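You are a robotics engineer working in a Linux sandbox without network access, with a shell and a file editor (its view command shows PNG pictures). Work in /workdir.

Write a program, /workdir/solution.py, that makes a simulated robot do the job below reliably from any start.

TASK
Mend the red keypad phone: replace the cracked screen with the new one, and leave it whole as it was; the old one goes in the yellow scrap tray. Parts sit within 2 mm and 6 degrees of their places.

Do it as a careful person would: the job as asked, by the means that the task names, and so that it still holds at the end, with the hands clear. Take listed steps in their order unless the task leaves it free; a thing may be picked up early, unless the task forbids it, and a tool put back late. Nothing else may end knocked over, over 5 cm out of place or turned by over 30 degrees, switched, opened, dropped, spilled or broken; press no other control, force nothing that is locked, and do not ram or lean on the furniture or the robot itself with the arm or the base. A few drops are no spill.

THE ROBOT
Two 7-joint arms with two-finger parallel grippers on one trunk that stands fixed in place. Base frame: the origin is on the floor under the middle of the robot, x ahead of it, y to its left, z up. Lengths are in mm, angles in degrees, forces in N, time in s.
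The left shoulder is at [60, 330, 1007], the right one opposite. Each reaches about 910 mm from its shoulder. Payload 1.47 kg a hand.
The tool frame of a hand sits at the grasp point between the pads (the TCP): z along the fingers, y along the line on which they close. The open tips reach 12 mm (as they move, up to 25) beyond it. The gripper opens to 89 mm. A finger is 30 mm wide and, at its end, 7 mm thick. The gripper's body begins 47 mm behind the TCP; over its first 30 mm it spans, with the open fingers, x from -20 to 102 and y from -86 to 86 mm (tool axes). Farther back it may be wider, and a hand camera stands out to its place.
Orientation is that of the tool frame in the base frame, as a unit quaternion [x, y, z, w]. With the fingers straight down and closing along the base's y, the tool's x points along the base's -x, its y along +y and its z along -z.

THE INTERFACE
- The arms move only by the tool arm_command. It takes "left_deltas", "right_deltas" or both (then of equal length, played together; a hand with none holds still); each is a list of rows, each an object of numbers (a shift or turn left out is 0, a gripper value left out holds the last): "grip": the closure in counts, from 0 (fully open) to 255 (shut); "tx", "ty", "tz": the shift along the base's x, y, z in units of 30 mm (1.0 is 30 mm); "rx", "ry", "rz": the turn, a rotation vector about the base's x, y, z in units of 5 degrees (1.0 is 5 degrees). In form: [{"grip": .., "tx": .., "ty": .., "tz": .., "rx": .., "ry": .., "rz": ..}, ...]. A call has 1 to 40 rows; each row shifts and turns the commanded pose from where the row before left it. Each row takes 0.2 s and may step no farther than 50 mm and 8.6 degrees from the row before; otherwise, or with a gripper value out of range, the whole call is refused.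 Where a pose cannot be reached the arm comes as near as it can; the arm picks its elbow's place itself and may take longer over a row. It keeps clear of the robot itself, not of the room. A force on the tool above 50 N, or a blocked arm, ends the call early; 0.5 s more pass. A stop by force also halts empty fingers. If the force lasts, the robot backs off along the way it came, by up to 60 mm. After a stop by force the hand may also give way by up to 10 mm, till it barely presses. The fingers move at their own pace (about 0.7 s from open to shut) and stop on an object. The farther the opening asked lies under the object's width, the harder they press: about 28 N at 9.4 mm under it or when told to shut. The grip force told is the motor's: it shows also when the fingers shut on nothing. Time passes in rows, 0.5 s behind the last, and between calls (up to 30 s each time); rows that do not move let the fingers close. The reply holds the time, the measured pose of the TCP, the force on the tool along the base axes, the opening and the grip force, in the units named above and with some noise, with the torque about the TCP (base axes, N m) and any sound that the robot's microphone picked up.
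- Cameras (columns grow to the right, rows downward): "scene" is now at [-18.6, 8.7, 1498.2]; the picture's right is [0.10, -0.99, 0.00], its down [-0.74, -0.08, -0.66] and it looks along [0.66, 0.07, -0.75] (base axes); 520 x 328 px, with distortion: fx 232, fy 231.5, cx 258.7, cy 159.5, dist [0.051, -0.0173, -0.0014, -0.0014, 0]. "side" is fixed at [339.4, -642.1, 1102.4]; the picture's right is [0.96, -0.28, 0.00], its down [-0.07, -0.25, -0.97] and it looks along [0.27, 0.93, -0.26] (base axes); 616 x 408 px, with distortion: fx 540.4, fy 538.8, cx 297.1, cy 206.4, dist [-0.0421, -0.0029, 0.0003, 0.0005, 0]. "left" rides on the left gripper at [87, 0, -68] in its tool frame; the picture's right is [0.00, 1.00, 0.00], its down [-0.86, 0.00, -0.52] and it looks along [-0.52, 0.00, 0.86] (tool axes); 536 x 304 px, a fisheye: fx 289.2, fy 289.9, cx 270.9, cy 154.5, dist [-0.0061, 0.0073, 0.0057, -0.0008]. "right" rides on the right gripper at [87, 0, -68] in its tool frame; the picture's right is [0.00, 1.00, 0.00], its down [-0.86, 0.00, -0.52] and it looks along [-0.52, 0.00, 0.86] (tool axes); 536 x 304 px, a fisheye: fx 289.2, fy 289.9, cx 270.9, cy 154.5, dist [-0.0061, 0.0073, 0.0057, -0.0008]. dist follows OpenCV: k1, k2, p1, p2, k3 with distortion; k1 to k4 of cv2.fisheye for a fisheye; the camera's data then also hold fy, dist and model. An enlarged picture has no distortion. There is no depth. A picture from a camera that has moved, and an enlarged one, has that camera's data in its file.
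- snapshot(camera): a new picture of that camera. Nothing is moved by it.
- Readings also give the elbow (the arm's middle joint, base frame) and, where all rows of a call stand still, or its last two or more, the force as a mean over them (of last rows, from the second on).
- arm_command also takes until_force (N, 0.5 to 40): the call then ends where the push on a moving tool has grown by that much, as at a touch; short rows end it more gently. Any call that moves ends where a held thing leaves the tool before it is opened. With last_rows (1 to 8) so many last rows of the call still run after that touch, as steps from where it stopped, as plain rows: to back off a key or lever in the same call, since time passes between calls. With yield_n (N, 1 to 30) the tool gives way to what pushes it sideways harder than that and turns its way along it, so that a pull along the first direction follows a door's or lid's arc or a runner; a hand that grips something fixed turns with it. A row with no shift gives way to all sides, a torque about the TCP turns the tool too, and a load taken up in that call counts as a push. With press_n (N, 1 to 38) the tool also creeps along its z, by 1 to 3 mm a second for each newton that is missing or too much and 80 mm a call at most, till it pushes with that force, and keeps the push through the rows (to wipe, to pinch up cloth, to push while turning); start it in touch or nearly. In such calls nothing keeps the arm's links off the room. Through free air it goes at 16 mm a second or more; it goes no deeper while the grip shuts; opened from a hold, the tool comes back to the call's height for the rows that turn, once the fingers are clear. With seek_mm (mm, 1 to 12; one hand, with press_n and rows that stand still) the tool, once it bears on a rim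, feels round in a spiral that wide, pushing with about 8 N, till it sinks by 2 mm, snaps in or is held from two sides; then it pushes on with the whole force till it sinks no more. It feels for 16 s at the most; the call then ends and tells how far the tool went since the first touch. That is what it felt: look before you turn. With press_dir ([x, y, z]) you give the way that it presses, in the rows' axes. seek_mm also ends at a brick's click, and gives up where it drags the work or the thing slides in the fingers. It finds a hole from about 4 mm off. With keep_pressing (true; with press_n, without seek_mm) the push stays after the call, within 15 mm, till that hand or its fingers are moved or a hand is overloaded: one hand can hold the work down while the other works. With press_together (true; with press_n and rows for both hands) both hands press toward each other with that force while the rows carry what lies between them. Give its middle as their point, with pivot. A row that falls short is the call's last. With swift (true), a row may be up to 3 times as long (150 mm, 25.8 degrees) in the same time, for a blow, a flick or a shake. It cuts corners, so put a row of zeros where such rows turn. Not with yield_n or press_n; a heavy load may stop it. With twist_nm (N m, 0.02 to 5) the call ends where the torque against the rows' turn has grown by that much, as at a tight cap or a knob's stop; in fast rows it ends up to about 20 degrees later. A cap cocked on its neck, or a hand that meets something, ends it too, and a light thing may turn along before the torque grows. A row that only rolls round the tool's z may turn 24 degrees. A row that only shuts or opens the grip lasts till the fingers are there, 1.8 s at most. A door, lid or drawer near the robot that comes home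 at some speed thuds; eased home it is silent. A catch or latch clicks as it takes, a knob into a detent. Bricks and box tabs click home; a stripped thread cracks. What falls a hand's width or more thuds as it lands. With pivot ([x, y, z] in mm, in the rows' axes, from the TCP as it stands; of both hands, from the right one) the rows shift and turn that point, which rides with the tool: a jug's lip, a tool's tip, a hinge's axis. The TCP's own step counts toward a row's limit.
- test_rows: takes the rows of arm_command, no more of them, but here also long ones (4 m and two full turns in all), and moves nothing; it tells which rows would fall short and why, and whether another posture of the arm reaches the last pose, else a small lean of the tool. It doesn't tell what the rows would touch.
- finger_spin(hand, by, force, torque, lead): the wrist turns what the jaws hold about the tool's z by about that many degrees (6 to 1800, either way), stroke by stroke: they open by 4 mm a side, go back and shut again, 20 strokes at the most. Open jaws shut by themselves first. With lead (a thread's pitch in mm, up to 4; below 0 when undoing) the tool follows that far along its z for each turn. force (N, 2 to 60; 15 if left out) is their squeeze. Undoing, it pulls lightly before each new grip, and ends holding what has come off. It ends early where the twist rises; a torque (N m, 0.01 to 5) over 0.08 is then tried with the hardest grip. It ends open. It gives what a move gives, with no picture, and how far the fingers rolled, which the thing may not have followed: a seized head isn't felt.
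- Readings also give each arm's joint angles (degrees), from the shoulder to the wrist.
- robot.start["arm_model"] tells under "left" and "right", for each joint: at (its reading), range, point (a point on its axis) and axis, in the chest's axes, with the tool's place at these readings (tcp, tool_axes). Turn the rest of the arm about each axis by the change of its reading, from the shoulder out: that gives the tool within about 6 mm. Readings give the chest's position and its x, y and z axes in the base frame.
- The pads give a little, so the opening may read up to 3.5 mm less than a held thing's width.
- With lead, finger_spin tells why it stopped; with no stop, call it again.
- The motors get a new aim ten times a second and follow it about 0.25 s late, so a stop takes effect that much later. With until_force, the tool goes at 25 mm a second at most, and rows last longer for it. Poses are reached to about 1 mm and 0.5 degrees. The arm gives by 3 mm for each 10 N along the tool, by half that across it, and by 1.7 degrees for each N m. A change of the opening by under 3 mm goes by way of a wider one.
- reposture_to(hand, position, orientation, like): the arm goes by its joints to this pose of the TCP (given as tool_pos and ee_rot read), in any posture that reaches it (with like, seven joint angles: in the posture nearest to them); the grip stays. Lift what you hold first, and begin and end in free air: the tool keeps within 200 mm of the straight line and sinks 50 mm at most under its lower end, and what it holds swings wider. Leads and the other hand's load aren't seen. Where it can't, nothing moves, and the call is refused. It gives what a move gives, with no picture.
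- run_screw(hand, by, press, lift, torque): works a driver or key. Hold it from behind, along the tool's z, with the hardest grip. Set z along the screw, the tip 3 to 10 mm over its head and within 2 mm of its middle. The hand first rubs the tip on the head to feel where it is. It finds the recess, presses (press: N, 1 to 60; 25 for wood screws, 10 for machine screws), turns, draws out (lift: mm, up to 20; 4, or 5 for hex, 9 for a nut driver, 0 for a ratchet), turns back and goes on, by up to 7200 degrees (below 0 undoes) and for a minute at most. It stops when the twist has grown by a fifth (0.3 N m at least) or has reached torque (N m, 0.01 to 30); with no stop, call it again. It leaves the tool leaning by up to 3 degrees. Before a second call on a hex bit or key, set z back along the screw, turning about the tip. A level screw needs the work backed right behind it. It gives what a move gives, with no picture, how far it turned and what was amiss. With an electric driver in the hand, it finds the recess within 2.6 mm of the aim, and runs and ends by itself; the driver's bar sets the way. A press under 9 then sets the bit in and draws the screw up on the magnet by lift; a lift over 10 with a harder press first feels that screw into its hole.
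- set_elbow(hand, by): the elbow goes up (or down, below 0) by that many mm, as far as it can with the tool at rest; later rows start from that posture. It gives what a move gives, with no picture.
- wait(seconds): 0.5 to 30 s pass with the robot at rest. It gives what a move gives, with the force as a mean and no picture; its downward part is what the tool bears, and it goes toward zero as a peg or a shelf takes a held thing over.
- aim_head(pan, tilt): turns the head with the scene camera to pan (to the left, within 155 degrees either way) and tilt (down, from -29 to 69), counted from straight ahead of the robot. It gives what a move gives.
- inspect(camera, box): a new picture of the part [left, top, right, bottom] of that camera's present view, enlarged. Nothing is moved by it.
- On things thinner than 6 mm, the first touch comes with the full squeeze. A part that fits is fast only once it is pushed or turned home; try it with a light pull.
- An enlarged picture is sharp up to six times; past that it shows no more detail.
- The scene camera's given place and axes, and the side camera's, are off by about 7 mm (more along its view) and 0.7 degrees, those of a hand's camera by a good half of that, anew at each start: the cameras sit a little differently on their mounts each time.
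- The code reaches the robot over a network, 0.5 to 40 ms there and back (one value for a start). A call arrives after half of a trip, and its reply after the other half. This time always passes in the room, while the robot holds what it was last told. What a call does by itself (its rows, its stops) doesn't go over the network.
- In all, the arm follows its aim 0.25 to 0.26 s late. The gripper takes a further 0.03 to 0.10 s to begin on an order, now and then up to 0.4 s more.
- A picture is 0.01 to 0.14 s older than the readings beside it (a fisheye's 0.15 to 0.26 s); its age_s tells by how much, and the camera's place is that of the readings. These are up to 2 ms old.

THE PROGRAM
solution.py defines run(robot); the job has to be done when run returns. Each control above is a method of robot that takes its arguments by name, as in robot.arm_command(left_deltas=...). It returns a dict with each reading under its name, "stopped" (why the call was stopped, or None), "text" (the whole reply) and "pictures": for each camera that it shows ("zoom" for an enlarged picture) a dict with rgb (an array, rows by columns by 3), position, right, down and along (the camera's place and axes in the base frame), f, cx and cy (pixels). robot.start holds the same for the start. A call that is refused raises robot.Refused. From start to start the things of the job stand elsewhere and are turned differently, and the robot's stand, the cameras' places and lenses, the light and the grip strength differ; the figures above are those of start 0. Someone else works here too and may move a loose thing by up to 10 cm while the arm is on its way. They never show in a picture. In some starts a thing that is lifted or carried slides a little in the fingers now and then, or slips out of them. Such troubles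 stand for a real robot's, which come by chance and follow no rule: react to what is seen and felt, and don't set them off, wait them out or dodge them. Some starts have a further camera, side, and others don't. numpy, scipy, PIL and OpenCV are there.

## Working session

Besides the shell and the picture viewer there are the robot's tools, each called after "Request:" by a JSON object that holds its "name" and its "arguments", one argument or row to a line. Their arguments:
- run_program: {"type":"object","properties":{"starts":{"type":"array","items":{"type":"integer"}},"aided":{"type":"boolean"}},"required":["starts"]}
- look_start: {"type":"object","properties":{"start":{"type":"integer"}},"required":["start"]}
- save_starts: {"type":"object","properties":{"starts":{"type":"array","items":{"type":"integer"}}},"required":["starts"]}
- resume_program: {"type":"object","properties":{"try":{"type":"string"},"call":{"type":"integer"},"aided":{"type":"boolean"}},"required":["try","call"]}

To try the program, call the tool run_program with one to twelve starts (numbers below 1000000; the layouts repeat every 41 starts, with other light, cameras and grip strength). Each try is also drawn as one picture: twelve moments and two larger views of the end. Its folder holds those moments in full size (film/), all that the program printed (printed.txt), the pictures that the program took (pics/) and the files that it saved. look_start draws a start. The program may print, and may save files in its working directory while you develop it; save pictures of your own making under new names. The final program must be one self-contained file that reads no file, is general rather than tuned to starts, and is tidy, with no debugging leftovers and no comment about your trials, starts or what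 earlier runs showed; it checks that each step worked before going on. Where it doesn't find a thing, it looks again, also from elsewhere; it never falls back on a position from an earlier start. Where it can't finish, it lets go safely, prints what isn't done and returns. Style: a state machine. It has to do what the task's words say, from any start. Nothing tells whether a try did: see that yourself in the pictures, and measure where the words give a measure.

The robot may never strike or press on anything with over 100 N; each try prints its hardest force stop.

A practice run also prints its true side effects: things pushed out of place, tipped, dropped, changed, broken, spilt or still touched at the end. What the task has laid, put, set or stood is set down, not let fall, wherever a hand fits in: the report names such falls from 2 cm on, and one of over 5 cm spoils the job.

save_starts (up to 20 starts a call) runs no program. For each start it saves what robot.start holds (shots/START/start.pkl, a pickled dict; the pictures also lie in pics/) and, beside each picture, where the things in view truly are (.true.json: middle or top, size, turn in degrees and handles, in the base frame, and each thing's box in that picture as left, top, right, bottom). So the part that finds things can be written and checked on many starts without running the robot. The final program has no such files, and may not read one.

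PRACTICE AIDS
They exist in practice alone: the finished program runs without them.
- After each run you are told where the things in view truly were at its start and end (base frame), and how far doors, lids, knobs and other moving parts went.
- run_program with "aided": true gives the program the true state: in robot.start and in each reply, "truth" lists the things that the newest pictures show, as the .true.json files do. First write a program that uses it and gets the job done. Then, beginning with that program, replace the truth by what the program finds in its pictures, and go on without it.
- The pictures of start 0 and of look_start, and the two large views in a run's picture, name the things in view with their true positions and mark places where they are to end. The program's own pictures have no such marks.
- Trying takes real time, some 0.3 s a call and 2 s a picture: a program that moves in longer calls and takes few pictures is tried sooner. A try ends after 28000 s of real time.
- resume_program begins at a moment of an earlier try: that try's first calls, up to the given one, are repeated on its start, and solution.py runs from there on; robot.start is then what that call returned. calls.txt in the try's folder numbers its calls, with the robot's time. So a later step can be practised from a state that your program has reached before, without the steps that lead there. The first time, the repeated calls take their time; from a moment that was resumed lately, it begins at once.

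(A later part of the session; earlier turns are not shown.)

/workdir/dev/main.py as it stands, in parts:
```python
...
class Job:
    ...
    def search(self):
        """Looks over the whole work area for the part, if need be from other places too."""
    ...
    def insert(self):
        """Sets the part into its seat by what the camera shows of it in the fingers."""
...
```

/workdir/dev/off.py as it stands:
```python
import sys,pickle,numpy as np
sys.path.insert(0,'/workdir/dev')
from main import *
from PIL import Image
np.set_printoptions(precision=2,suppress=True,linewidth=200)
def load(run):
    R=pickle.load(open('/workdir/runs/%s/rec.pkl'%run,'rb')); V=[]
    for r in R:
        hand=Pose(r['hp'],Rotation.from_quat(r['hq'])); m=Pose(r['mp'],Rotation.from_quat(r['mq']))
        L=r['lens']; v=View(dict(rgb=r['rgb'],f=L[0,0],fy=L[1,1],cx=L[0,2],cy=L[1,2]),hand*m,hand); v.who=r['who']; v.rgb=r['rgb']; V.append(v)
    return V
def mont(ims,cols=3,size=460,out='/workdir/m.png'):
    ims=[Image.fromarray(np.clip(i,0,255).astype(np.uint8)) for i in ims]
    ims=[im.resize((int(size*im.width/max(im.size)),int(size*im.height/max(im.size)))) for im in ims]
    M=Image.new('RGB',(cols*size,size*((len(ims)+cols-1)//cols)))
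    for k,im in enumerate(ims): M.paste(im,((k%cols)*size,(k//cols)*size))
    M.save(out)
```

```bash
cd /workdir && awk '/new screen: in the phone/{f=1} f' runs/024_start7/printed.txt | cut -c1-230 | head -120
```

```text
new screen: in the phone
== look t=362 elbow_y<=-1000000000 [48.0, 42.8, -38.1, 86.6, 27.9, 50.2, 3.4]
    posture [58.9, 5.6, -53.0, 134.2, 6.4, 36.2, 1.2] -> [26.1, 3.9, -20.1, 133.5, 1.4, 36.9, 4.8]
    scan locate board 0.96 [549.63 283.4  739.42] r[0.   0.   0.12]
    scan locate board 0.95 [549.6  283.39 739.42] r[0.   0.   0.12]
    fit locate 1 [72] [549.91 283.49 740.17] r[ 0.   -0.05  0.11] d [ 0.31  0.1   0.75  0.   -0.05 -0.01]
    fit locate 2 [72, 73] [549.86 283.5  740.06] r[-0.02  0.05  0.07] d [-0.05  0.01 -0.11 -0.02  0.1  -0.04]
== judge t=373 elbow_y<=316 [32.1, 6.1, -16.2, 136.8, -2.4, 27.7, 18.6]
    pose [549.86 283.5  740.06] r[-0.02  0.05  0.07] seat [-150.04  123.85  -21.89   -0.02    0.05   -0.05]
    truth green keypad board [550.0, 284.0, 743.0] -90.0 0
== grasp t=373 elbow_y<=-1000000000 [32.1, 6.1, -16.2, 136.8, -2.4, 27.7, 18.6]
    opening 35 -> w 34.8 gf 0.1 [512.2 207.9 837.7]
    fit grasp 3 [72, 73, 74] [549.86 283.52 740.07] r[-0.05  0.17  0.1 ] d [-0.01  0.02  0.01 -0.03  0.12  0.03]
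    aligned [-0.46 -0.14  0.3  -0.06  0.17 -0.25]
    fit grasp 1 [75] [550.08 283.82 740.52] r[-0.23  0.2   0.11] d [ 0.22  0.3   0.45 -0.17  0.03  0.02]
    opening 16 -> w 25.8 gf 22.8 [556.4 281.  767.3]
== lift t=389 elbow_y<=298 [20.2, 24.7, -14.7, 121.7, 10.8, 34.8, -1.8]
    fit check_hold 1 [76] [550.62 283.24 773.67] r[-0.15  0.12  0.33] d [ 0.72  0.31  0.02 -0.05  0.13  0.07]
    hold [-0.79  0.34  0.01  0.05  0.13  0.07] w 25.8 gf 22.7 seat [-149.29  123.59   11.72   -0.15    0.12    0.21]
== insert t=393 elbow_y<=288 [21.0, 20.4, -15.7, 121.3, 8.7, 39.3, -0.3]
      ! t=395.5 [675.7 179.3 800.1] F [-0.6, -0.3, -0.1] w 16.0 ['stopped in row 10 (left hand): the held thing left the tool; the commanded pose is now the measured one']
== recover t=396 elbow_y<=243 [23.6, 43.4, -13.2, 83.6, 11.2, 54.5, 7.5]
board: slipped out of the fingers
== look t=397 elbow_y<=247 [23.6, 41.6, -13.5, 83.0, 10.8, 56.7, 7.7]
    scan locate board 0.77 [659.99 218.84 753.95] r[0.  0.  0.3]
    scan locate board 0.89 [660.14 218.71 753.99] r[-17.    -0.05   0.3 ]
    fit locate 1 [77] [659.44 218.13 750.96] r[-22.88   2.28   0.71] d [-0.71  0.34 -3.07 -5.87  2.24  0.74]
    fit locate 2 [77, 78] [659.33 218.19 750.96] r[-22.79   2.34   0.68] d [-0.11  0.05  0.02  0.09  0.06 -0.01]
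== judge t=404 elbow_y<=263 [31.0, 24.3, -16.0, 109.1, 6.1, 37.9, 12.6]
    pose [659.33 218.19 750.96] r[-22.79   2.34   0.68] seat [-40.71  58.31 -11.   -22.79   2.36   0.57]
    truth green keypad board [659.0, 219.0, 753.0] -89.0 23
== grasp t=404 elbow_y<=-1000000000 [31.0, 24.3, -16.0, 109.1, 6.1, 37.9, 12.6]
    fit grasp 3 [77, 78, 79] [659.31 218.21 750.81] r[-22.83   2.58   0.71] d [-0.02  0.08 -0.12 -0.04  0.23  0.08]
      ! t=411.4 [668.6 233.9 790.4] F [-0.5, -0.3, 1.4] w 34.9 ['touch']
      ! t=412.5 [669.3 233.7 790. ] F [0.1, 0.1, 2.5] w 34.9 ['touch']
    fit grasp 1 [80] [660.7  217.15 749.92] r[-26.47   0.22   0.04] d [ 1.43 -0.65 -1.17 -3.64 -2.13 -1.2 ]
board: the fingers found no room
== look t=415 elbow_y<=316 [4.9, 39.1, -4.1, 87.7, 30.2, 58.9, -14.5]
    scan locate board 0.84 [658.79 216.79 741.95] r[0.   0.   0.19]
    scan locate board 0.88 [660.17 217.03 748.04] r[-17.    -0.03   0.18]
    fit locate 1 [81] [660.58 216.57 750.09] r[-26.57  -0.03   0.08] d [ 0.41 -1.04  1.82 -9.57  0.03 -0.1 ]
    fit locate 2 [81, 82] [660.57 216.63 750.51] r[-26.71  -0.19  -0.03] d [-0.   -0.13  0.41 -0.14 -0.14 -0.15]
== judge t=422 elbow_y<=316 [30.9, 25.4, -14.1, 107.5, 4.7, 38.5, 15.0]
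    pose [660.57 216.63 750.51] r[-26.71  -0.19  -0.03] seat [-39.47  56.76 -11.44 -26.71  -0.17  -0.15]
    truth green keypad board [660.0, 218.0, 752.0] -90.0 26
== grasp t=422 elbow_y<=-1000000000 [30.9, 25.4, -14.1, 107.5, 4.7, 38.5, 15.0]
    fit grasp 3 [81, 82, 83] [660.45 216.83 749.73] r[-26.64   0.26   0.06] d [-0.12  0.52 -0.61  0.06  0.42  0.2 ]
      ! t=428.8 [672.6 234.6 791.2] F [-0.5, -0.3, 0.3] w 37.9 ['touch']
      ! t=429.9 [673.3 234.7 790.7] F [-0.2, -0.2, 1.2] w 37.5 ['touch']
    fit grasp 1 [84] [661.4  213.39 751.  ] r[-29.24   0.23  -0.02] d [ 0.94 -3.64 -0.4  -2.6  -0.01 -0.09]
board: no longer where it was
== look t=432 elbow_y<=331 [0.9, 38.7, -0.3, 89.4, 32.7, 56.7, -18.7]
    scan locate board 0.83 [659.52 213.12 741.95] r[ 0.  0. -0.]
    scan locate board 0.84 [661.   213.34 748.09] r[-17.   0.  -0.]
    fit locate 1 [85] [661.68 213.31 751.22] r[-29.35  -0.02   0.07] d [  0.68  -0.95   2.98 -12.35  -0.04   0.07]
    fit locate 2 [85, 86] [661.41 213.19 750.48] r[-29.43   0.29   0.09] d [-0.27  0.26 -0.7  -0.08  0.29  0.09]
== judge t=439 elbow_y<=327 [29.2, 25.1, -12.1, 107.4, 3.6, 38.8, 16.1]
    pose [661.41 213.19 750.48] r[-29.43   0.29   0.09] seat [-38.64  53.32 -11.47 -29.43   0.32  -0.03]
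    truth green keypad board [661.0, 214.0, 753.0] -90.0 29
== grasp t=439 elbow_y<=-1000000000 [29.2, 25.1, -12.1, 107.4, 3.6, 38.8, 16.1]
    fit grasp 3 [85, 86, 87] [661.35 213.23 750.56] r[-29.39   0.24   0.04] d [-0.05  0.    0.08  0.04 -0.03 -0.06]
      ! t=447.2 [673.2 233.3 791.8] F [0.0, -0.3, -0.2] w 38.0 ['touch']
      ! t=448.2 [672.6 233.3 791. ] F [-0.5, -0.6, 2.4] w 38.0 ['touch']
      ! t=449.4 [672.6 232.9 790.4] F [-0.9, -0.6, 1.5] w 38.0 ['touch']
      ! t=450.4 [672.6 233.5 790.6] F [0.1, 0.7, 1.8] w 38.0 ['touch']
    fit grasp 1 [88] [662.94 206.87 753.7 ] r[-37.18   0.55  -0.98] d [ 1.57 -7.09 -0.38 -7.79  0.55 -0.9 ]
board: no longer where it was
== look t=453 elbow_y<=338 [-1.9, 39.1, 2.4, 89.4, 33.8, 56.6, -20.1]
    scan locate board 0.71 [660.42 206.17 741.95] r[ 0.    0.   -0.03]
    scan locate board 0.73 [658.34 206.03 736.28] r[11.6  12.43 -4.  ]
    fit locate 1 [89] None 
== search t=456 elbow_y<=334 [21.5, 22.0, -11.8, 112.6, 4.7, 36.1, 7.2]
    scan find_tray scrap tray 0.62 [ 307.73 -152.9   739.95] r[0.   0.   0.12]
    scan search board 0.57 [683.59 337.24 764.95] r[  -0.     -0.   -179.88]
    scan locate board 0.58 [683.97 344.48 765.95] r[   0.      0.   -179.88]
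    scan locate board 0.58 [687.42 344.31 771.47] r[ -19.01  -17.77 -173.99]
    fit locate 1 [91] None 
    scan locate board 0.70 [659.98 206.49 741.95] r[0.   0.   0.12]
    scan locate board 0.72 [657.68 206.49 736.32] r[11.58 12.45 -3.85]
    fit locate 1 [92] None 
    scan locate board 0.43 [680.14 362.34 765.95] r[  0.     0.   -89.88]
    scan locate board 0.43 [678.22 359.49 759.08] r[ 13.33  13.35 -89.16]
    fit locate 1 [93] None 
    scan find_tray scrap tray 0.68 [720.47  -6.36 739.95] r[0.   0.   0.12]
    scan search board 0.57 [681.6  332.46 764.95] r[  -0.     -0.   -179.88]
    scan locate board 0.58 [687.5  344.28 764.95] r[   0.      0.   -179.88]
    scan locate board 0.58 [686.76 343.75 771.36] r[ -19.01  -17.77 -173.99]
    fit locate 1 [95] None 
    scan locate board 0.43 [677.92 360.43 753.95] r[  0.     0.   -89.88]
    scan locate board 0.44 [678.36 359.6  759.7 ] r[ 13.33  13.35 -89.16]
    fit locate 1 [96] None 
    scan locate board 0.46 [570.45 207.42 764.95] r[ 0.    0.   90.12]
    scan locate board 0.47 [570.03 207.52 764.82] r[-13.33 -13.36  89.4 ]
    fit locate 1 [97] None 
    scan find_tray scrap tray 0.61 [720.18 -11.98 739.95] r[0.   0.   0.12]
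    scan search board 0.62 [661.57 205.78 741.95] r[0.   0.   0.12]
    scan locate board 0.70 [659.95 206.57 741.95] r[0.   0.   0.12]
    scan locate board 0.72 [657.79 206.64 736.29] r[11.58 12.45 -3.85]
    fit locate 1 [99] None 
    scan locate board 0.57 [683.87 344.68 765.95] r[   0.      0.   -179.88]
    scan locate board 0.58 [687.35 343.66 771.65] r[ -18.78  -18.82 -177.91]
    fit locate 1 [100] None 
    scan locate board 0.45 [748.13 200.4  741.95] r[0.   0.   0.12]
    scan locate board 0.47 [748.32 202.46 742.58] r[16.99  0.61 -3.85]
    fit locate 1 [101] None 
    scan find_tray scrap tray 0.63 [719.42  -9.34 739.95] r[0.   0.   0.12]
    scan search board 0.56 [685.41 337.4  764.95] r[  -0.     -0.   -179.88]
    scan locate board 0.58 [683.86 344.7  765.95] r[   0.      0.   -179.88]
    scan locate board 0.58 [687.39 344.51 771.46] r[ -19.01  -17.77 -173.99]
    fit locate 1 [103] None 
    scan locate board 0.70 [659.99 206.62 741.95] r[0.   0.   0.12]
    scan locate board 0.73 [657.89 206.64 736.28] r[11.58 12.45 -3.85]
    fit locate 1 [104] None 
    scan locate board 0.43 [678.01 360.58 753.95] r[  0.     0.   -89.88]
    scan locate board 0.43 [678.44 359.75 759.71] r[ 13.33  13.35 -89.16]
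    fit locate 1 [105] None 
giving up: the board is not to be seen
not done: board to the phone
not done: inner frame to the phone
not done: battery to the phone
```

```bash
cd /workdir && python3 -c "
import sys; sys.path.insert(0,'dev')
from off import *
V=load('024_start7')
print([(i,v.who) for i,v in enumerate(V)][68:])
mont([V[i].rgb for i in (72,73,74,75,76,77,78,79,80,81,82,83,84,85,86,87,88,89,90,91)],cols=5,size=380)
"
```

```text
[(68, 'part_picture'), (69, 'part_picture'), (70, 'part_picture'), (71, 'part_picture'), (72, 'part_picture'), (73, 'part_picture'), (74, 'part_picture'), (75, 'part_picture'), (76, 'part_picture'), (77, 'part_picture'), (78, 'part_picture'), (79, 'part_picture'), (80, 'part_picture'), (81, 'part_picture'), (82, 'part_picture'), (83, 'part_picture'), (84, 'part_picture'), (85, 'part_picture'), (86, 'part_picture'), (87, 'part_picture'), (88, 'part_picture'), (89, 'part_picture'), (90, 'survey'), (91, 'part_picture'), (92, 'part_picture'), (93, 'part_picture'), (94, 'survey'), (95, 'part_picture'), (96, 'part_picture'), (97, 'part_picture'), (98, 'survey'), (99, 'part_picture'), (100, 'part_picture'), (101, 'part_picture'), (102, 'survey'), (103, 'part_picture'), (104, 'part_picture'), (105, 'part_picture')]
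```

View /workdir/m.png

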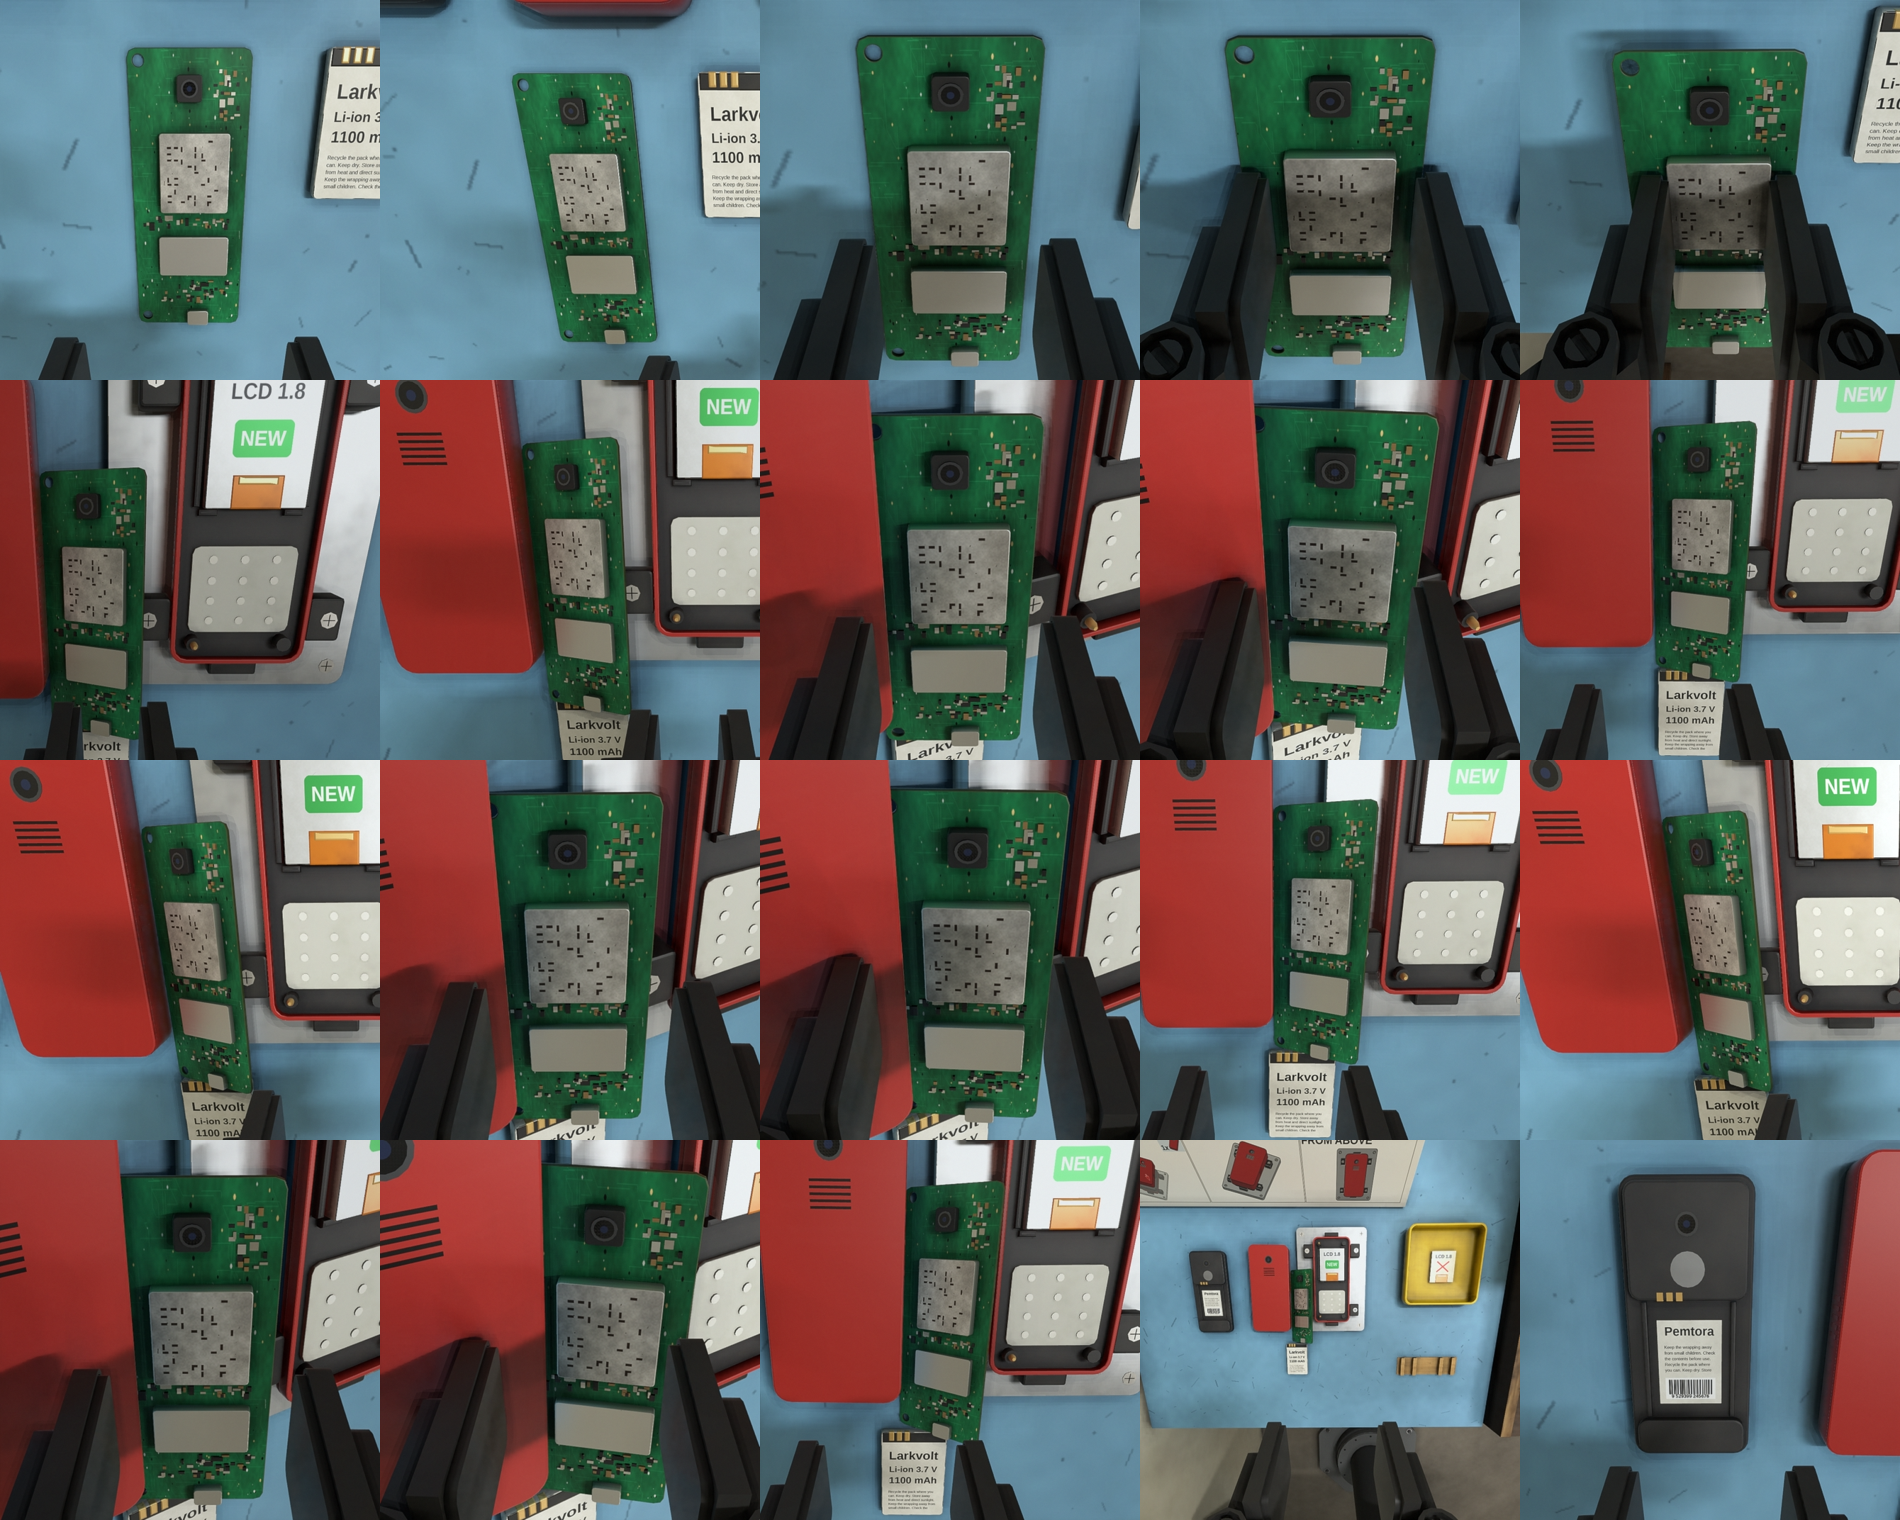

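```bash
cd /workdir && awk '/new screen: in the phone/{f=1} f' runs/024_start13/printed.txt | cut -c1-260 | head -60; grep -n "leant" runs/024_start13/calls.txt | head; python3 - <<'E'
import re
L=open('runs/024_start13/calls.txt').read().split('\n')
for l in L:
    m=re.search(r'(\d+\.\d+)',l)
    if m and 326<float(m.group(1))<350: print(l[:200])
E
```

```text
new screen: in the phone
== look t=316 elbow_y<=-1000000000 [60.5, 15.8, -36.0, 124.4, 9.0, 33.6, 19.1]
    scan locate board 0.92 [401.25 296.85 740.44] r[0.   0.   0.76]
    scan locate board 0.91 [401.21 296.9  740.44] r[0.   0.   0.76]
    fit locate 1 [66] [401.61 297.06 740.23] r[-0.15  0.03  0.75] d [ 0.41  0.16 -0.21 -0.15  0.03 -0.  ]
    fit locate 2 [66, 67] [401.42 297.04 739.89] r[-0.14  0.14  0.79] d [-0.2  -0.02 -0.34  0.02  0.11  0.04]
== judge t=323 elbow_y<=348 [53.7, -1.7, -37.5, 139.4, 3.0, 53.0, 14.1]
    pose [401.42 297.04 739.89] r[-0.14  0.14  0.79] seat [-148.81  136.93  -22.12   -0.14    0.14    0.86]
    truth green keypad board [402.0, 297.0, 743.0] -89.0 0
== grasp t=323 elbow_y<=-1000000000 [53.7, -1.7, -37.5, 139.4, 3.0, 53.0, 14.1]
    opening 35 -> w 34.9 gf 0.1 [401.9 219.5 841.5]
    fit grasp 3 [66, 67, 68] None 
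board: no longer where it was
== look t=328 elbow_y<=368 [51.9, -4.5, -47.3, 153.3, -5.7, 29.8, 10.3]
    scan locate board 0.40 [453.38 329.1  778.  ] r[0.   0.   0.79]
    scan locate board 0.40 [455.53 328.56 778.34] r[ 12.51 -11.51  -3.19]
    fit locate 1 [69] None 
== search t=331 elbow_y<=367 [51.7, -5.1, -46.7, 142.2, -2.7, 52.9, 7.4]
    scan find_tray scrap tray 0.72 [542.75  30.48 740.  ] r[ 0.    0.   23.93]
    scan search board 0.90 [376.79 378.39 742.  ] r[ 0.    0.   -0.07]
      ! t=342.3 [445.1 286.3 946.8] F [-0.1, 0.1, -0.3] w 34.9 ['the left forearm leant on something, up to 13 N', 'stopped in row 8 (left hand): the arm was blocked (forearm on something outside); the commanded pose is now the measured one']
      ! t=343.6 [445.2 286.8 987. ] F [-0.3, 0.1, 0.1] w 34.9 ['the left forearm leant on something, up to 4 N']
    posture [52.6, -12.6, -44.1, 128.7, -8.0, 67.6, 13.3] -> [28.5, -11.7, -21.0, 124.0, -3.1, 73.8, 9.4]
    scan locate board 0.91 [376.25 379.16 742.  ] r[ 0.    0.   -0.07]
    scan locate board 0.92 [371.77 379.09 736.  ] r[ 0.    0.   -0.07]
    fit locate 1 [71] [375.41 379.33 740.18] r[-0.09  0.06  0.64] d [ 3.64  0.24  4.18 -0.09  0.06  0.71]
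    fit locate 2 [71, 72] [375.53 379.33 740.35] r[-0.18 -0.07  0.63] d [ 0.12  0.    0.16 -0.1  -0.13 -0.01]
== judge t=350 elbow_y<=373 [26.2, -8.8, -22.0, 147.1, -2.8, 53.4, 6.6]
    pose [375.53 379.33 740.35] r[-0.18 -0.07  0.63] seat [-174.8   219.18  -21.66   -0.18   -0.07    0.7 ]
    truth green keypad board [375.0, 380.0, 743.0] -89.0 0
== grasp t=350 elbow_y<=-1000000000 [26.2, -8.8, -22.0, 147.1, -2.8, 53.4, 6.6]
    fit grasp 3 [71, 72, 73] [375.36 379.45 740.17] r[-0.18  0.05  0.65] d [-0.17  0.12 -0.18  0.    0.12  0.02]
    aligned [-0.31 -0.27  0.42  0.07 -0.07  0.08]
    fit grasp 1 [74] [375.31 379.64 740.35] r[-0.17  0.04  0.6 ] d [-0.05  0.19  0.18  0.01 -0.01 -0.05]
    opening 16 -> w 26.1 gf 25.7 [381.9 376.8 767.7]
== lift t=363 elbow_y<=361 [20.9, -1.3, -29.5, 158.5, -1.5, 22.7, -6.6]
    fit check_hold 1 [75] [375.08 378.91 773.36] r[-0.22  0.02  0.25] d [ 0.58  0.16 -0.6  -0.06 -0.13 -0.39]
    hold [-0.5   0.15 -0.59  0.06 -0.13 -0.39] w 26.1 gf 24.9 seat [-175.25  218.76   11.35   -0.22    0.02    0.32]
== insert t=367 elbow_y<=356 [18.7, -9.3, -28.5, 157.9, -8.5, 30.7, -1.5]
    fit check_hold 1 [76] [548.35 158.19 776.35] r[-0.2   0.06 -0.14] d [-0.04  0.01 -0.01 -0.02  0.02  0.02]
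    hold [-0.47  0.17 -0.6   0.08 -0.11 -0.37] w 26.1 gf 25.2 seat [-1.7  -1.74 14.34 -0.2   0.06 -0.07]
    aligned [ 0.12 -0.65 -0.44 -0.19 -0.    0.07]
      ! t=379.5 [557.1 157.5 789.3] F [-0.4, 0.8, -0.3] w 26.1 ['touch']
      ! t=380.6 [557.  157.5 789.3] F [0.3, 0.2, 0.4] w 26.1 ['touch']
    feel 12.4 F2.5 went 8.5 True
    fit check_hold 1 [77] [550.56 159.57 761.93] r[-0.21  0.04 -0.1 ] d [-0.   -0.03 -0.02 -0.03  0.01  0.07]
    hold [-0.48  0.16 -0.62  0.11 -0.1  -0.3 ] w 26.1 gf 25.6 seat [ 0.51 -0.36 -0.08 -0.21  0.04 -0.03]
== release t=382 elbow_y<=248 [34.3, 26.1, -15.9, 114.9, 10.8, 40.4, 11.8]
== look t=384 elbow_y<=249 [34.6, 24.7, -16.3, 114.8, 10.3, 41.9, 12.8]
    scan locate board 0.99 [550.51 159.69 761.92] r[ 0.    0.   -0.07]
    scan locate board 0.99 [550.49 159.75 761.92] r[ 0.    0.   -0.07]
    fit locate 1 [78] [550.65 159.63 762.02] r[-0.03  0.04 -0.03] d [ 0.15 -0.12  0.1  -0.03  0.04  0.04]
    fit locate 2 [78, 79] [550.8  159.53 762.38] r[ 0.04 -0.21 -0.03] d [ 0.15 -0.1   0.35  0.07 -0.25 -0.  ]
== judge t=391 elbow_y<=295 [38.2, 5.8, -21.4, 132.4, -0.9, 34.4, 18.1]
    pose [550.8  159.53 762.38] r[ 0.04 -0.21 -0.03] seat [ 0.75 -0.4   0.37  0.04 -0.21  0.04]
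    truth green keypad board [551.0, 159.0, 764.0] -90.0 0
board: in the phone
== look t=391 elbow_y<=-1000000000 [38.2, 5.8, -21.4, 132.4, -0.9, 34.4, 18.1]
    scan locate inner frame 0.98 [535.78 348.28 740.12] r[ 0.    0.   -0.13]
    scan locate inner frame 0.98 [535.82 348.31 740.12] r[ 0.    0.   -0.13]
306 326.7 s arm_command
307 327.8 s wait
308 327.8 s inspect
309 329.4 s arm_command
310 330.3 s arm_command
311 331.3 s wait
312 331.4 s inspect
313 335.2 s arm_command
314 336.3 s wait
315 336.3 s inspect
316 342.3 s arm_command
317 343.6 s reposture_to
318 345.4 s arm_command
319 346.4 s wait
320 346.4 s inspect
321 348.8 s arm_command
322 349.8 s wait
323 349.8 s inspect
```

```bash
cd /workdir && awk '/battery: in the phone/{f=1} f' runs/024_start3/printed.txt | cut -c1-200 | head -150
```

```text
battery: in the phone
== look t=638 elbow_y<=-1000000000 [32.0, 25.7, -32.3, 107.4, 19.6, 41.8, -10.3]
    scan locate cover 0.98 [685.12 367.57 739.64] r[ 0.    0.   -0.14]
    scan locate cover 0.98 [685.05 367.56 739.64] r[ 0.    0.   -0.14]
    fit locate 1 [116] [685.05 367.51 740.21] r[ 0.07 -0.03 -0.16] d [ 0.   -0.05  0.56  0.07 -0.03 -0.02]
    fit locate 2 [116, 117] [685.3  367.37 740.  ] r[-0.34 -0.5  -0.14] d [ 0.24 -0.14 -0.21 -0.41 -0.47  0.02]
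== judge t=645 elbow_y<=279 [32.9, 27.5, -32.2, 107.7, 21.1, 40.1, -10.4]
    pose [685.3  367.37 740.  ] r[-0.34 -0.5  -0.14] seat [-14.89 107.32 -18.82  -0.34  -0.5   -0.11]
    truth red battery cover [685.0, 367.0, 749.0] -90.0 0
== grasp t=645 elbow_y<=-1000000000 [32.9, 27.5, -32.2, 107.7, 21.1, 40.1, -10.4]
    fit grasp 3 [116, 117, 118] [685.36 367.29 740.14] r[-0.21 -0.6  -0.14] d [ 0.07 -0.08  0.14  0.13 -0.1   0.  ]
    aligned [ 0.24 -0.33 -0.37 -0.25 -0.14 -0.14]
    fit grasp 1 [119] [685.05 367.21 739.91] r[ 0.03 -0.54 -0.19] d [-0.31 -0.08 -0.22  0.24  0.06 -0.06]
    opening 49 -> w 58.5 gf 25.1 [684.9 368.  765.8]
== lift t=662 elbow_y<=284 [17.8, 47.9, -27.9, 86.8, 26.8, 51.5, -19.0]
    fit check_hold 1 [120] [684.85 367.09 784.35] r[-0.22 -0.42 -0.05] d [-0.42 -0.09  0.15  0.04  0.17 -0.07]
    hold [ 0.34 -0.11  0.15 -0.04  0.17 -0.07] w 58.5 gf 24.9 seat [-15.34 107.04  25.54  -0.22  -0.42  -0.02]
== insert t=668 elbow_y<=280 [18.5, 43.6, -29.2, 86.2, 24.5, 56.0, -17.6]
    fit check_hold 1 [121] [702.4  259.82 783.39] r[ 0.13 -0.19 -0.09] d [-0.2  -0.02 -0.16  0.02  0.12 -0.  ]
    hold [ 0.49 -0.14 -0.01 -0.06  0.29 -0.07] w 58.5 gf 24.8 seat [ 2.27 -0.22 24.57  0.13 -0.19 -0.06]
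    aligned [ 0.78  0.28 -0.07  0.06  0.05  0.05]
      ! t=678.2 [700.8 259.5 793.4] F [-0.4, 0.2, 0.3] w 58.5 ['touch']
      ! t=679.1 [700.8 259.5 793.4] F [0.2, -0.1, 0.2] w 58.5 ['touch']
    feel 19.1 F2.5 went 6.8 True
    fit check_hold 1 [122] [700.26 259.46 767.05] r[ 0.16 -0.03 -0.09] d [-0.13  0.03 -0.03  0.01  0.13  0.  ]
    hold [ 0.56 -0.11 -0.05 -0.07  0.43 -0.07] w 58.5 gf 25.4 seat [ 0.13 -0.58  8.24  0.16 -0.03 -0.06]
cover: did not go home
    fit check_hold 1 [123] [700.68 258.96 777.14] r[ 0.17 -0.09 -0.1 ] d [-0.   -0.   -0.02  0.02 -0.02 -0.01]
    hold [ 0.56 -0.12 -0.06 -0.08  0.41 -0.08] w 58.5 gf 24.9 seat [ 0.55 -1.09 18.32  0.17 -0.09 -0.07]
    aligned [ 0.61  0.37 -0.22  0.31 -0.07  0.05]
      ! t=689.5 [700.6 259.9 793.3] F [-0.2, 0.8, 0.3] w 58.5 ['touch']
      ! t=690.9 [700.6 260.3 792.8] F [0.4, 0.2, 0.1] w 58.5 ['touch']
    feel 19.2 F2.5 went 7.6 True
    fit check_hold 1 [124] [700.13 260.26 766.64] r[ 0.38  0.04 -0.04] d [ 0.02  0.01 -0.    0.02 -0.02 -0.  ]
    hold [ 0.55 -0.12 -0.06 -0.1   0.39 -0.09] w 58.5 gf 24.4 seat [-0.    0.21  7.82  0.38  0.04 -0.01]
cover: did not go home
    fit check_hold 1 [125] [700.97 259.76 777.32] r[0.39 0.09 0.01] d [-0.07  0.01 -0.01  0.02  0.05  0.01]
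    hold [ 0.59 -0.12 -0.08 -0.12  0.45 -0.08] w 58.5 gf 24.8 seat [ 0.84 -0.28 18.51  0.39  0.09  0.04]
    aligned [ 0.18  0.26  0.29 -0.23 -0.1  -0.07]
      ! t=698.6 [700.7 259.7 793.3] F [-1.3, -0.4, 0.5] w 58.5 ['touch']
      ! t=699.5 [700.7 259.7 793.3] F [-0.3, 0.2, -0.3] w 58.5 ['touch']
    feel 18.7 F2.5 went 6.6 True
    fit check_hold 1 [126] [700.33 259.5  767.1 ] r[ 0.06 -0.25 -0.02] d [ 0.16  0.    0.07  0.01 -0.13 -0.02]
    hold [ 0.49 -0.12 -0.   -0.13  0.32 -0.09] w 58.5 gf 24.6 seat [ 0.2  -0.54  8.28  0.06 -0.25  0.01]
cover: did not go home
    fit check_hold 1 [127] [701.94 260.55 776.96] r[ 0.14 -0.61  0.01] d [ 0.08  0.01  0.06  0.01 -0.06  0.01]
    hold [ 0.44 -0.11  0.06 -0.14  0.26 -0.09] w 58.5 gf 25.0 seat [ 1.81  0.51 18.14  0.14 -0.61  0.04]
    aligned [ 0.34  0.16 -1.05  0.48 -0.03 -0.06]
      ! t=710.5 [700.6 260.3 793.6] F [0.1, -0.6, 0.0] w 58.5 ['touch']
      ! t=711.7 [700.6 260.4 793.6] F [-0.7, -0.7, 0.8] w 58.5 ['touch']
    feel 20.0 F2.5 went 7.5 True
    fit check_hold 1 [128] [699.98 260.49 767.23] r[ 0.47  0.08 -0.04] d [-0.21 -0.   -0.13  0.01  0.16  0.  ]
    hold [ 0.58 -0.12 -0.07 -0.15  0.42 -0.08] w 58.5 gf 24.9 seat [-0.15  0.45  8.42  0.47  0.08 -0.01]
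cover: did not go home
    fit check_hold 1 [129] [699.45 261.62 778.52] r[0.52 0.15 0.  ] d [-0.    0.01 -0.01  0.01  0.01 -0.02]
    hold [ 0.57 -0.12 -0.08 -0.16  0.43 -0.1 ] w 58.5 gf 25.2 seat [-0.68  1.57 19.7   0.52  0.15  0.03]
== set_down t=716 elbow_y<=251 [24.5, 46.6, -25.8, 79.8, 21.5, 58.3, -5.5]
    fit check_hold 1 [130] [537.43 394.14 783.04] r[ 0.07 -0.03 -0.18] d [ 0.52  0.02  0.42  0.   -0.3  -0.04]
    hold [ 0.19 -0.1   0.34 -0.16  0.13 -0.14] w 58.5 gf 24.7 seat [-162.77  134.01   24.23    0.07   -0.03   -0.15]
    feel 39.3 F3.5 went 38.3 False
      ! t=725.6 [538.5 392.4 766.1] F [0.1, -0.5, 0.2] w 58.5 ['touch']
      ! t=726.7 [538.  392.1 766.2] F [-0.5, -1.2, 1.0] w 58.5 ['touch']
    feel 11.0 F2.5 went 5.6 True
== release t=727 elbow_y<=299 [23.2, 25.1, -30.4, 125.2, 22.5, 34.7, -23.6]
== look t=729 elbow_y<=291 [24.0, 23.3, -31.5, 125.5, 20.9, 36.0, -22.6]
    scan locate battery 0.96 [686.17 260.37 769.23] r[ 0.    0.   -0.11]
    scan locate battery 0.97 [686.1  260.44 769.23] r[ 0.    0.   -0.11]
    fit locate 1 [131] [686.04 260.25 768.84] r[-0.01  0.05 -0.11] d [-0.06 -0.19 -0.38 -0.01  0.05  0.  ]
    fit locate 2 [131, 132] [685.96 260.2  768.62] r[ 0.03  0.21 -0.12] d [-0.08 -0.05 -0.22  0.04  0.16 -0.01]
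== judge t=737 elbow_y<=300 [37.0, 26.9, -30.0, 104.8, 17.2, 42.9, -0.8]
    pose [685.96 260.2  768.62] r[ 0.03  0.21 -0.12] seat [-0.17  0.15 -0.19  0.03  0.21 -0.09]
    truth small white battery [686.0, 260.0, 772.0] -90.0 0
battery: in the phone
== look t=737 elbow_y<=-1000000000 [37.0, 26.9, -30.0, 104.8, 17.2, 42.9, -0.8]
    scan locate cover 0.98 [538.   392.49 740.24] r[ 0.    0.   -0.25]
    scan locate cover 0.98 [537.99 392.49 740.24] r[ 0.    0.   -0.25]
    fit locate 1 [133] [537.62 392.54 740.12] r[ 0.51  0.67 -0.2 ] d [-0.36  0.05 -0.12  0.51  0.67  0.05]
    fit locate 2 [133, 134] [537.98 392.36 740.2 ] r[-0.   -0.47 -0.14] d [ 0.35 -0.18  0.09 -0.51 -1.13  0.06]
== judge t=744 elbow_y<=320 [34.7, 5.3, -33.7, 131.5, 4.7, 42.2, -2.2]
    pose [537.98 392.36 740.2 ] r[-0.   -0.47 -0.14] seat [-162.22  132.23  -18.61   -0.     -0.47   -0.11]
    truth red battery cover [538.0, 392.0, 749.0] -90.0 0
== grasp t=744 elbow_y<=-1000000000 [34.7, 5.3, -33.7, 131.5, 4.7, 42.2, -2.2]
    fit grasp 3 [133, 134, 135] [538.12 392.34 740.08] r[ 0.08 -0.72 -0.16] d [ 0.14 -0.02 -0.12  0.09 -0.25 -0.02]
    aligned [ 0.48 -0.63 -0.72  0.03  0.32  0.07]
    fit grasp 1 [136] [538.08 392.25 740.03] r[ 0.22 -0.6  -0.24] d [-0.04 -0.08 -0.05  0.13  0.12 -0.08]
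    opening 49 -> w 58.9 gf 25.2 [537.6 393.  765.7]
== lift t=764 elbow_y<=309 [23.6, 24.8, -30.6, 126.1, 22.9, 33.4, -24.0]
    fit check_hold 1 [137] [537.18 393.11 784.15] r[ 0.15 -0.29 -0.34] d [-0.27 -0.06  0.75 -0.03  0.72 -0.2 ]
    hold [-0.05 -0.05  0.74  0.03  0.72 -0.2 ] w 58.9 gf 24.9 seat [-163.02  132.98   25.33    0.15   -0.29   -0.31]
== insert t=769 elbow_y<=298 [26.3, 18.6, -34.3, 125.9, 16.7, 38.9, -19.7]
    fit check_hold 1 [138] [698.94 259.75 781.49] r[ 0.2  -0.07  0.06] d [-0.31 -0.   -0.26 -0.04  0.16 -0.03]
    hold [ 0.19 -0.04  0.49  0.06  0.88 -0.23] w 58.9 gf 25.0 seat [-1.19 -0.29 22.67  0.2  -0.07  0.09]
    aligned [ 0.57  0.59  0.34  0.17 -0.08 -0.03]
      ! t=780.2 [701.3 260.  793.1] F [-0.9, 0.8, 0.3] w 58.9 ['touch']
      ! t=781.7 [700.9 260.1 792.8] F [-1.1, 0.1, -0.1] w 58.9 ['touch']
    feel 18.7 F2.5 went 6.5 True
    fit check_hold 1 [139] [700.75 260.15 767.01] r[0.17 0.02 0.02] d [-0.07  0.   -0.07 -0.02  0.03 -0.  ]
    hold [ 0.24 -0.02  0.41  0.09  0.91 -0.23] w 58.9 gf 24.9 seat [0.62 0.11 8.2  0.17 0.02 0.05]
cover: did not go home
    fit check_hold 1 [140] [701.41 260.46 777.37] r[ 0.15 -0.05  0.02] d [ 0.03  0.01  0.06 -0.03 -0.   -0.02]
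    hold [ 0.21 -0.01  0.47  0.11  0.91 -0.25] w 58.9 gf 25.3 seat [ 1.28  0.42 18.55  0.15 -0.05  0.05]
    aligned [ 1.26  0.06 -0.43 -0.35  0.13  0.56]
      ! t=792.5 [700.2 261.  792.9] F [0.3, -1.2, 1.0] w 58.9 ['touch']
      ! t=793.5 [700.3 260.9 792.9] F [0.3, -0.4, 0.4] w 58.9 ['touch']
    feel 19.5 F2.5 went 7.2 True
    fit check_hold 1 [141] [700.08 260.98 767.24] r[-0.47 -0.28 -0.29] d [ 0.11 -0.01  0.07 -0.02 -0.09 -0.  ]
    hold [ 0.14 -0.01  0.53  0.13  0.81 -0.25] w 58.9 gf 24.8 seat [-0.05  0.94  8.42 -0.47 -0.28 -0.26]
cover: did not go home
    fit check_hold 1 [142] [700.39 261.35 775.67] r[-0.36 -0.39 -0.46] d [ 0.09  0.01  0.03 -0.01 -0.09  0.01]
    hold [ 0.09  0.01  0.57  0.15  0.72 -0.24] w 58.9 gf 25.3 seat [ 0.26  1.3  16.85 -0.36 -0.39 -0.44]
    aligned [ 0.18 -0.17  0.15 -0.14 -0.26 -0.02]
      ! t=802.9 [700.8 259.4 792. ] F [-0.5, -0.2, -1.0] w 58.9 ['touch']
      ! t=805.5 [700.4 259.9 785.4] F [0.1, -0.3, 0.7] w 58.9 ['touch']
      ! t=807.0 [699.9 260.1 784.2] F [0.8, -0.8, -1.9] w 58.9 ['heard: snap', 'touch']
      ! t=808.2 [699.9 260.2 784.2] F [0.5, -2.9, -0.2] w 58.9 ['touch']
    feel 18.9 F2.5 went 15.2 True
    fit check_hold 1 [143] [699.69 260.24 758.32] r[ 0.13 -0.1   0.3 ] d [-0.23 -0.02 -0.15 -0.    0.13  0.01]
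    hold [ 0.26 -0.01  0.42  0.15  0.85 -0.24] w 58.9 gf 25.0 seat [-0.44  0.2  -0.5   0.13 -0.1   0.33]
      ! t=811.5 [700.  260.1 784.2] F [-2.6, -0.9, 0.9] w 58.9 ['touch']
      ! t=814.0 [699.9 260.1 784.1] F [-2.8, -1.3, 1.1] w 58.9 ['touch']
    feel 12.0 F14.0 went 0.1 True
      ! t=816.1 [699.9 260.1 784.1] F [0.0, -1.0, -0.1] w 58.9 ['touch']
      ! t=818.7 [699.9 260.1 784.1] F [0.6, -1.4, 1.8] w 58.9 ['touch']
      ! t=820.4 [699.9 260.1 784.1] F [-2.8, -1.6, 2.7] w 58.9 ['touch']
    feel 6.0 F7.0 went 0.0 True
== release t=820 elbow_y<=251 [23.8, 48.2, -24.2, 81.2, 21.8, 54.4, -5.1]
== look t=823 elbow_y<=250 [23.9, 47.1, -24.4, 81.1, 21.3, 55.6, -5.0]
    scan locate cover 0.95 [699.85 259.35 753.82] r[0.   0.   0.22]
    scan locate cover 0.95 [699.9  259.28 753.82] r[0.   0.   0.22]
    fit locate 1 [144] [700.08 259.82 758.59] r[-0.2   0.3   0.46] d [ 0.18  0.54  4.78 -0.2   0.3   0.24]
    fit locate 2 [144, 145] [700.08 259.94 758.72] r[0.09 0.27 0.47] d [-0.01  0.11  0.13  0.3  -0.03  0.01]
== judge t=830 elbow_y<=272 [33.9, 28.6, -27.0, 100.6, 15.7, 44.6, 0.5]
    pose [700.08 259.94 758.72] r[0.09 0.27 0.47] seat [-0.05 -0.11 -0.1   0.09  0.27  0.5 ]
    truth red battery cover [700.0, 260.0, 768.0] -90.0 0
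cover: in the phone
== finish t=830 elbow_y<=-1000000000 [33.9, 28.6, -27.0, 100.6, 15.7, 44.6, 0.5]
the phone is mended
END 833.6 146 real 1312 cpu 78
```

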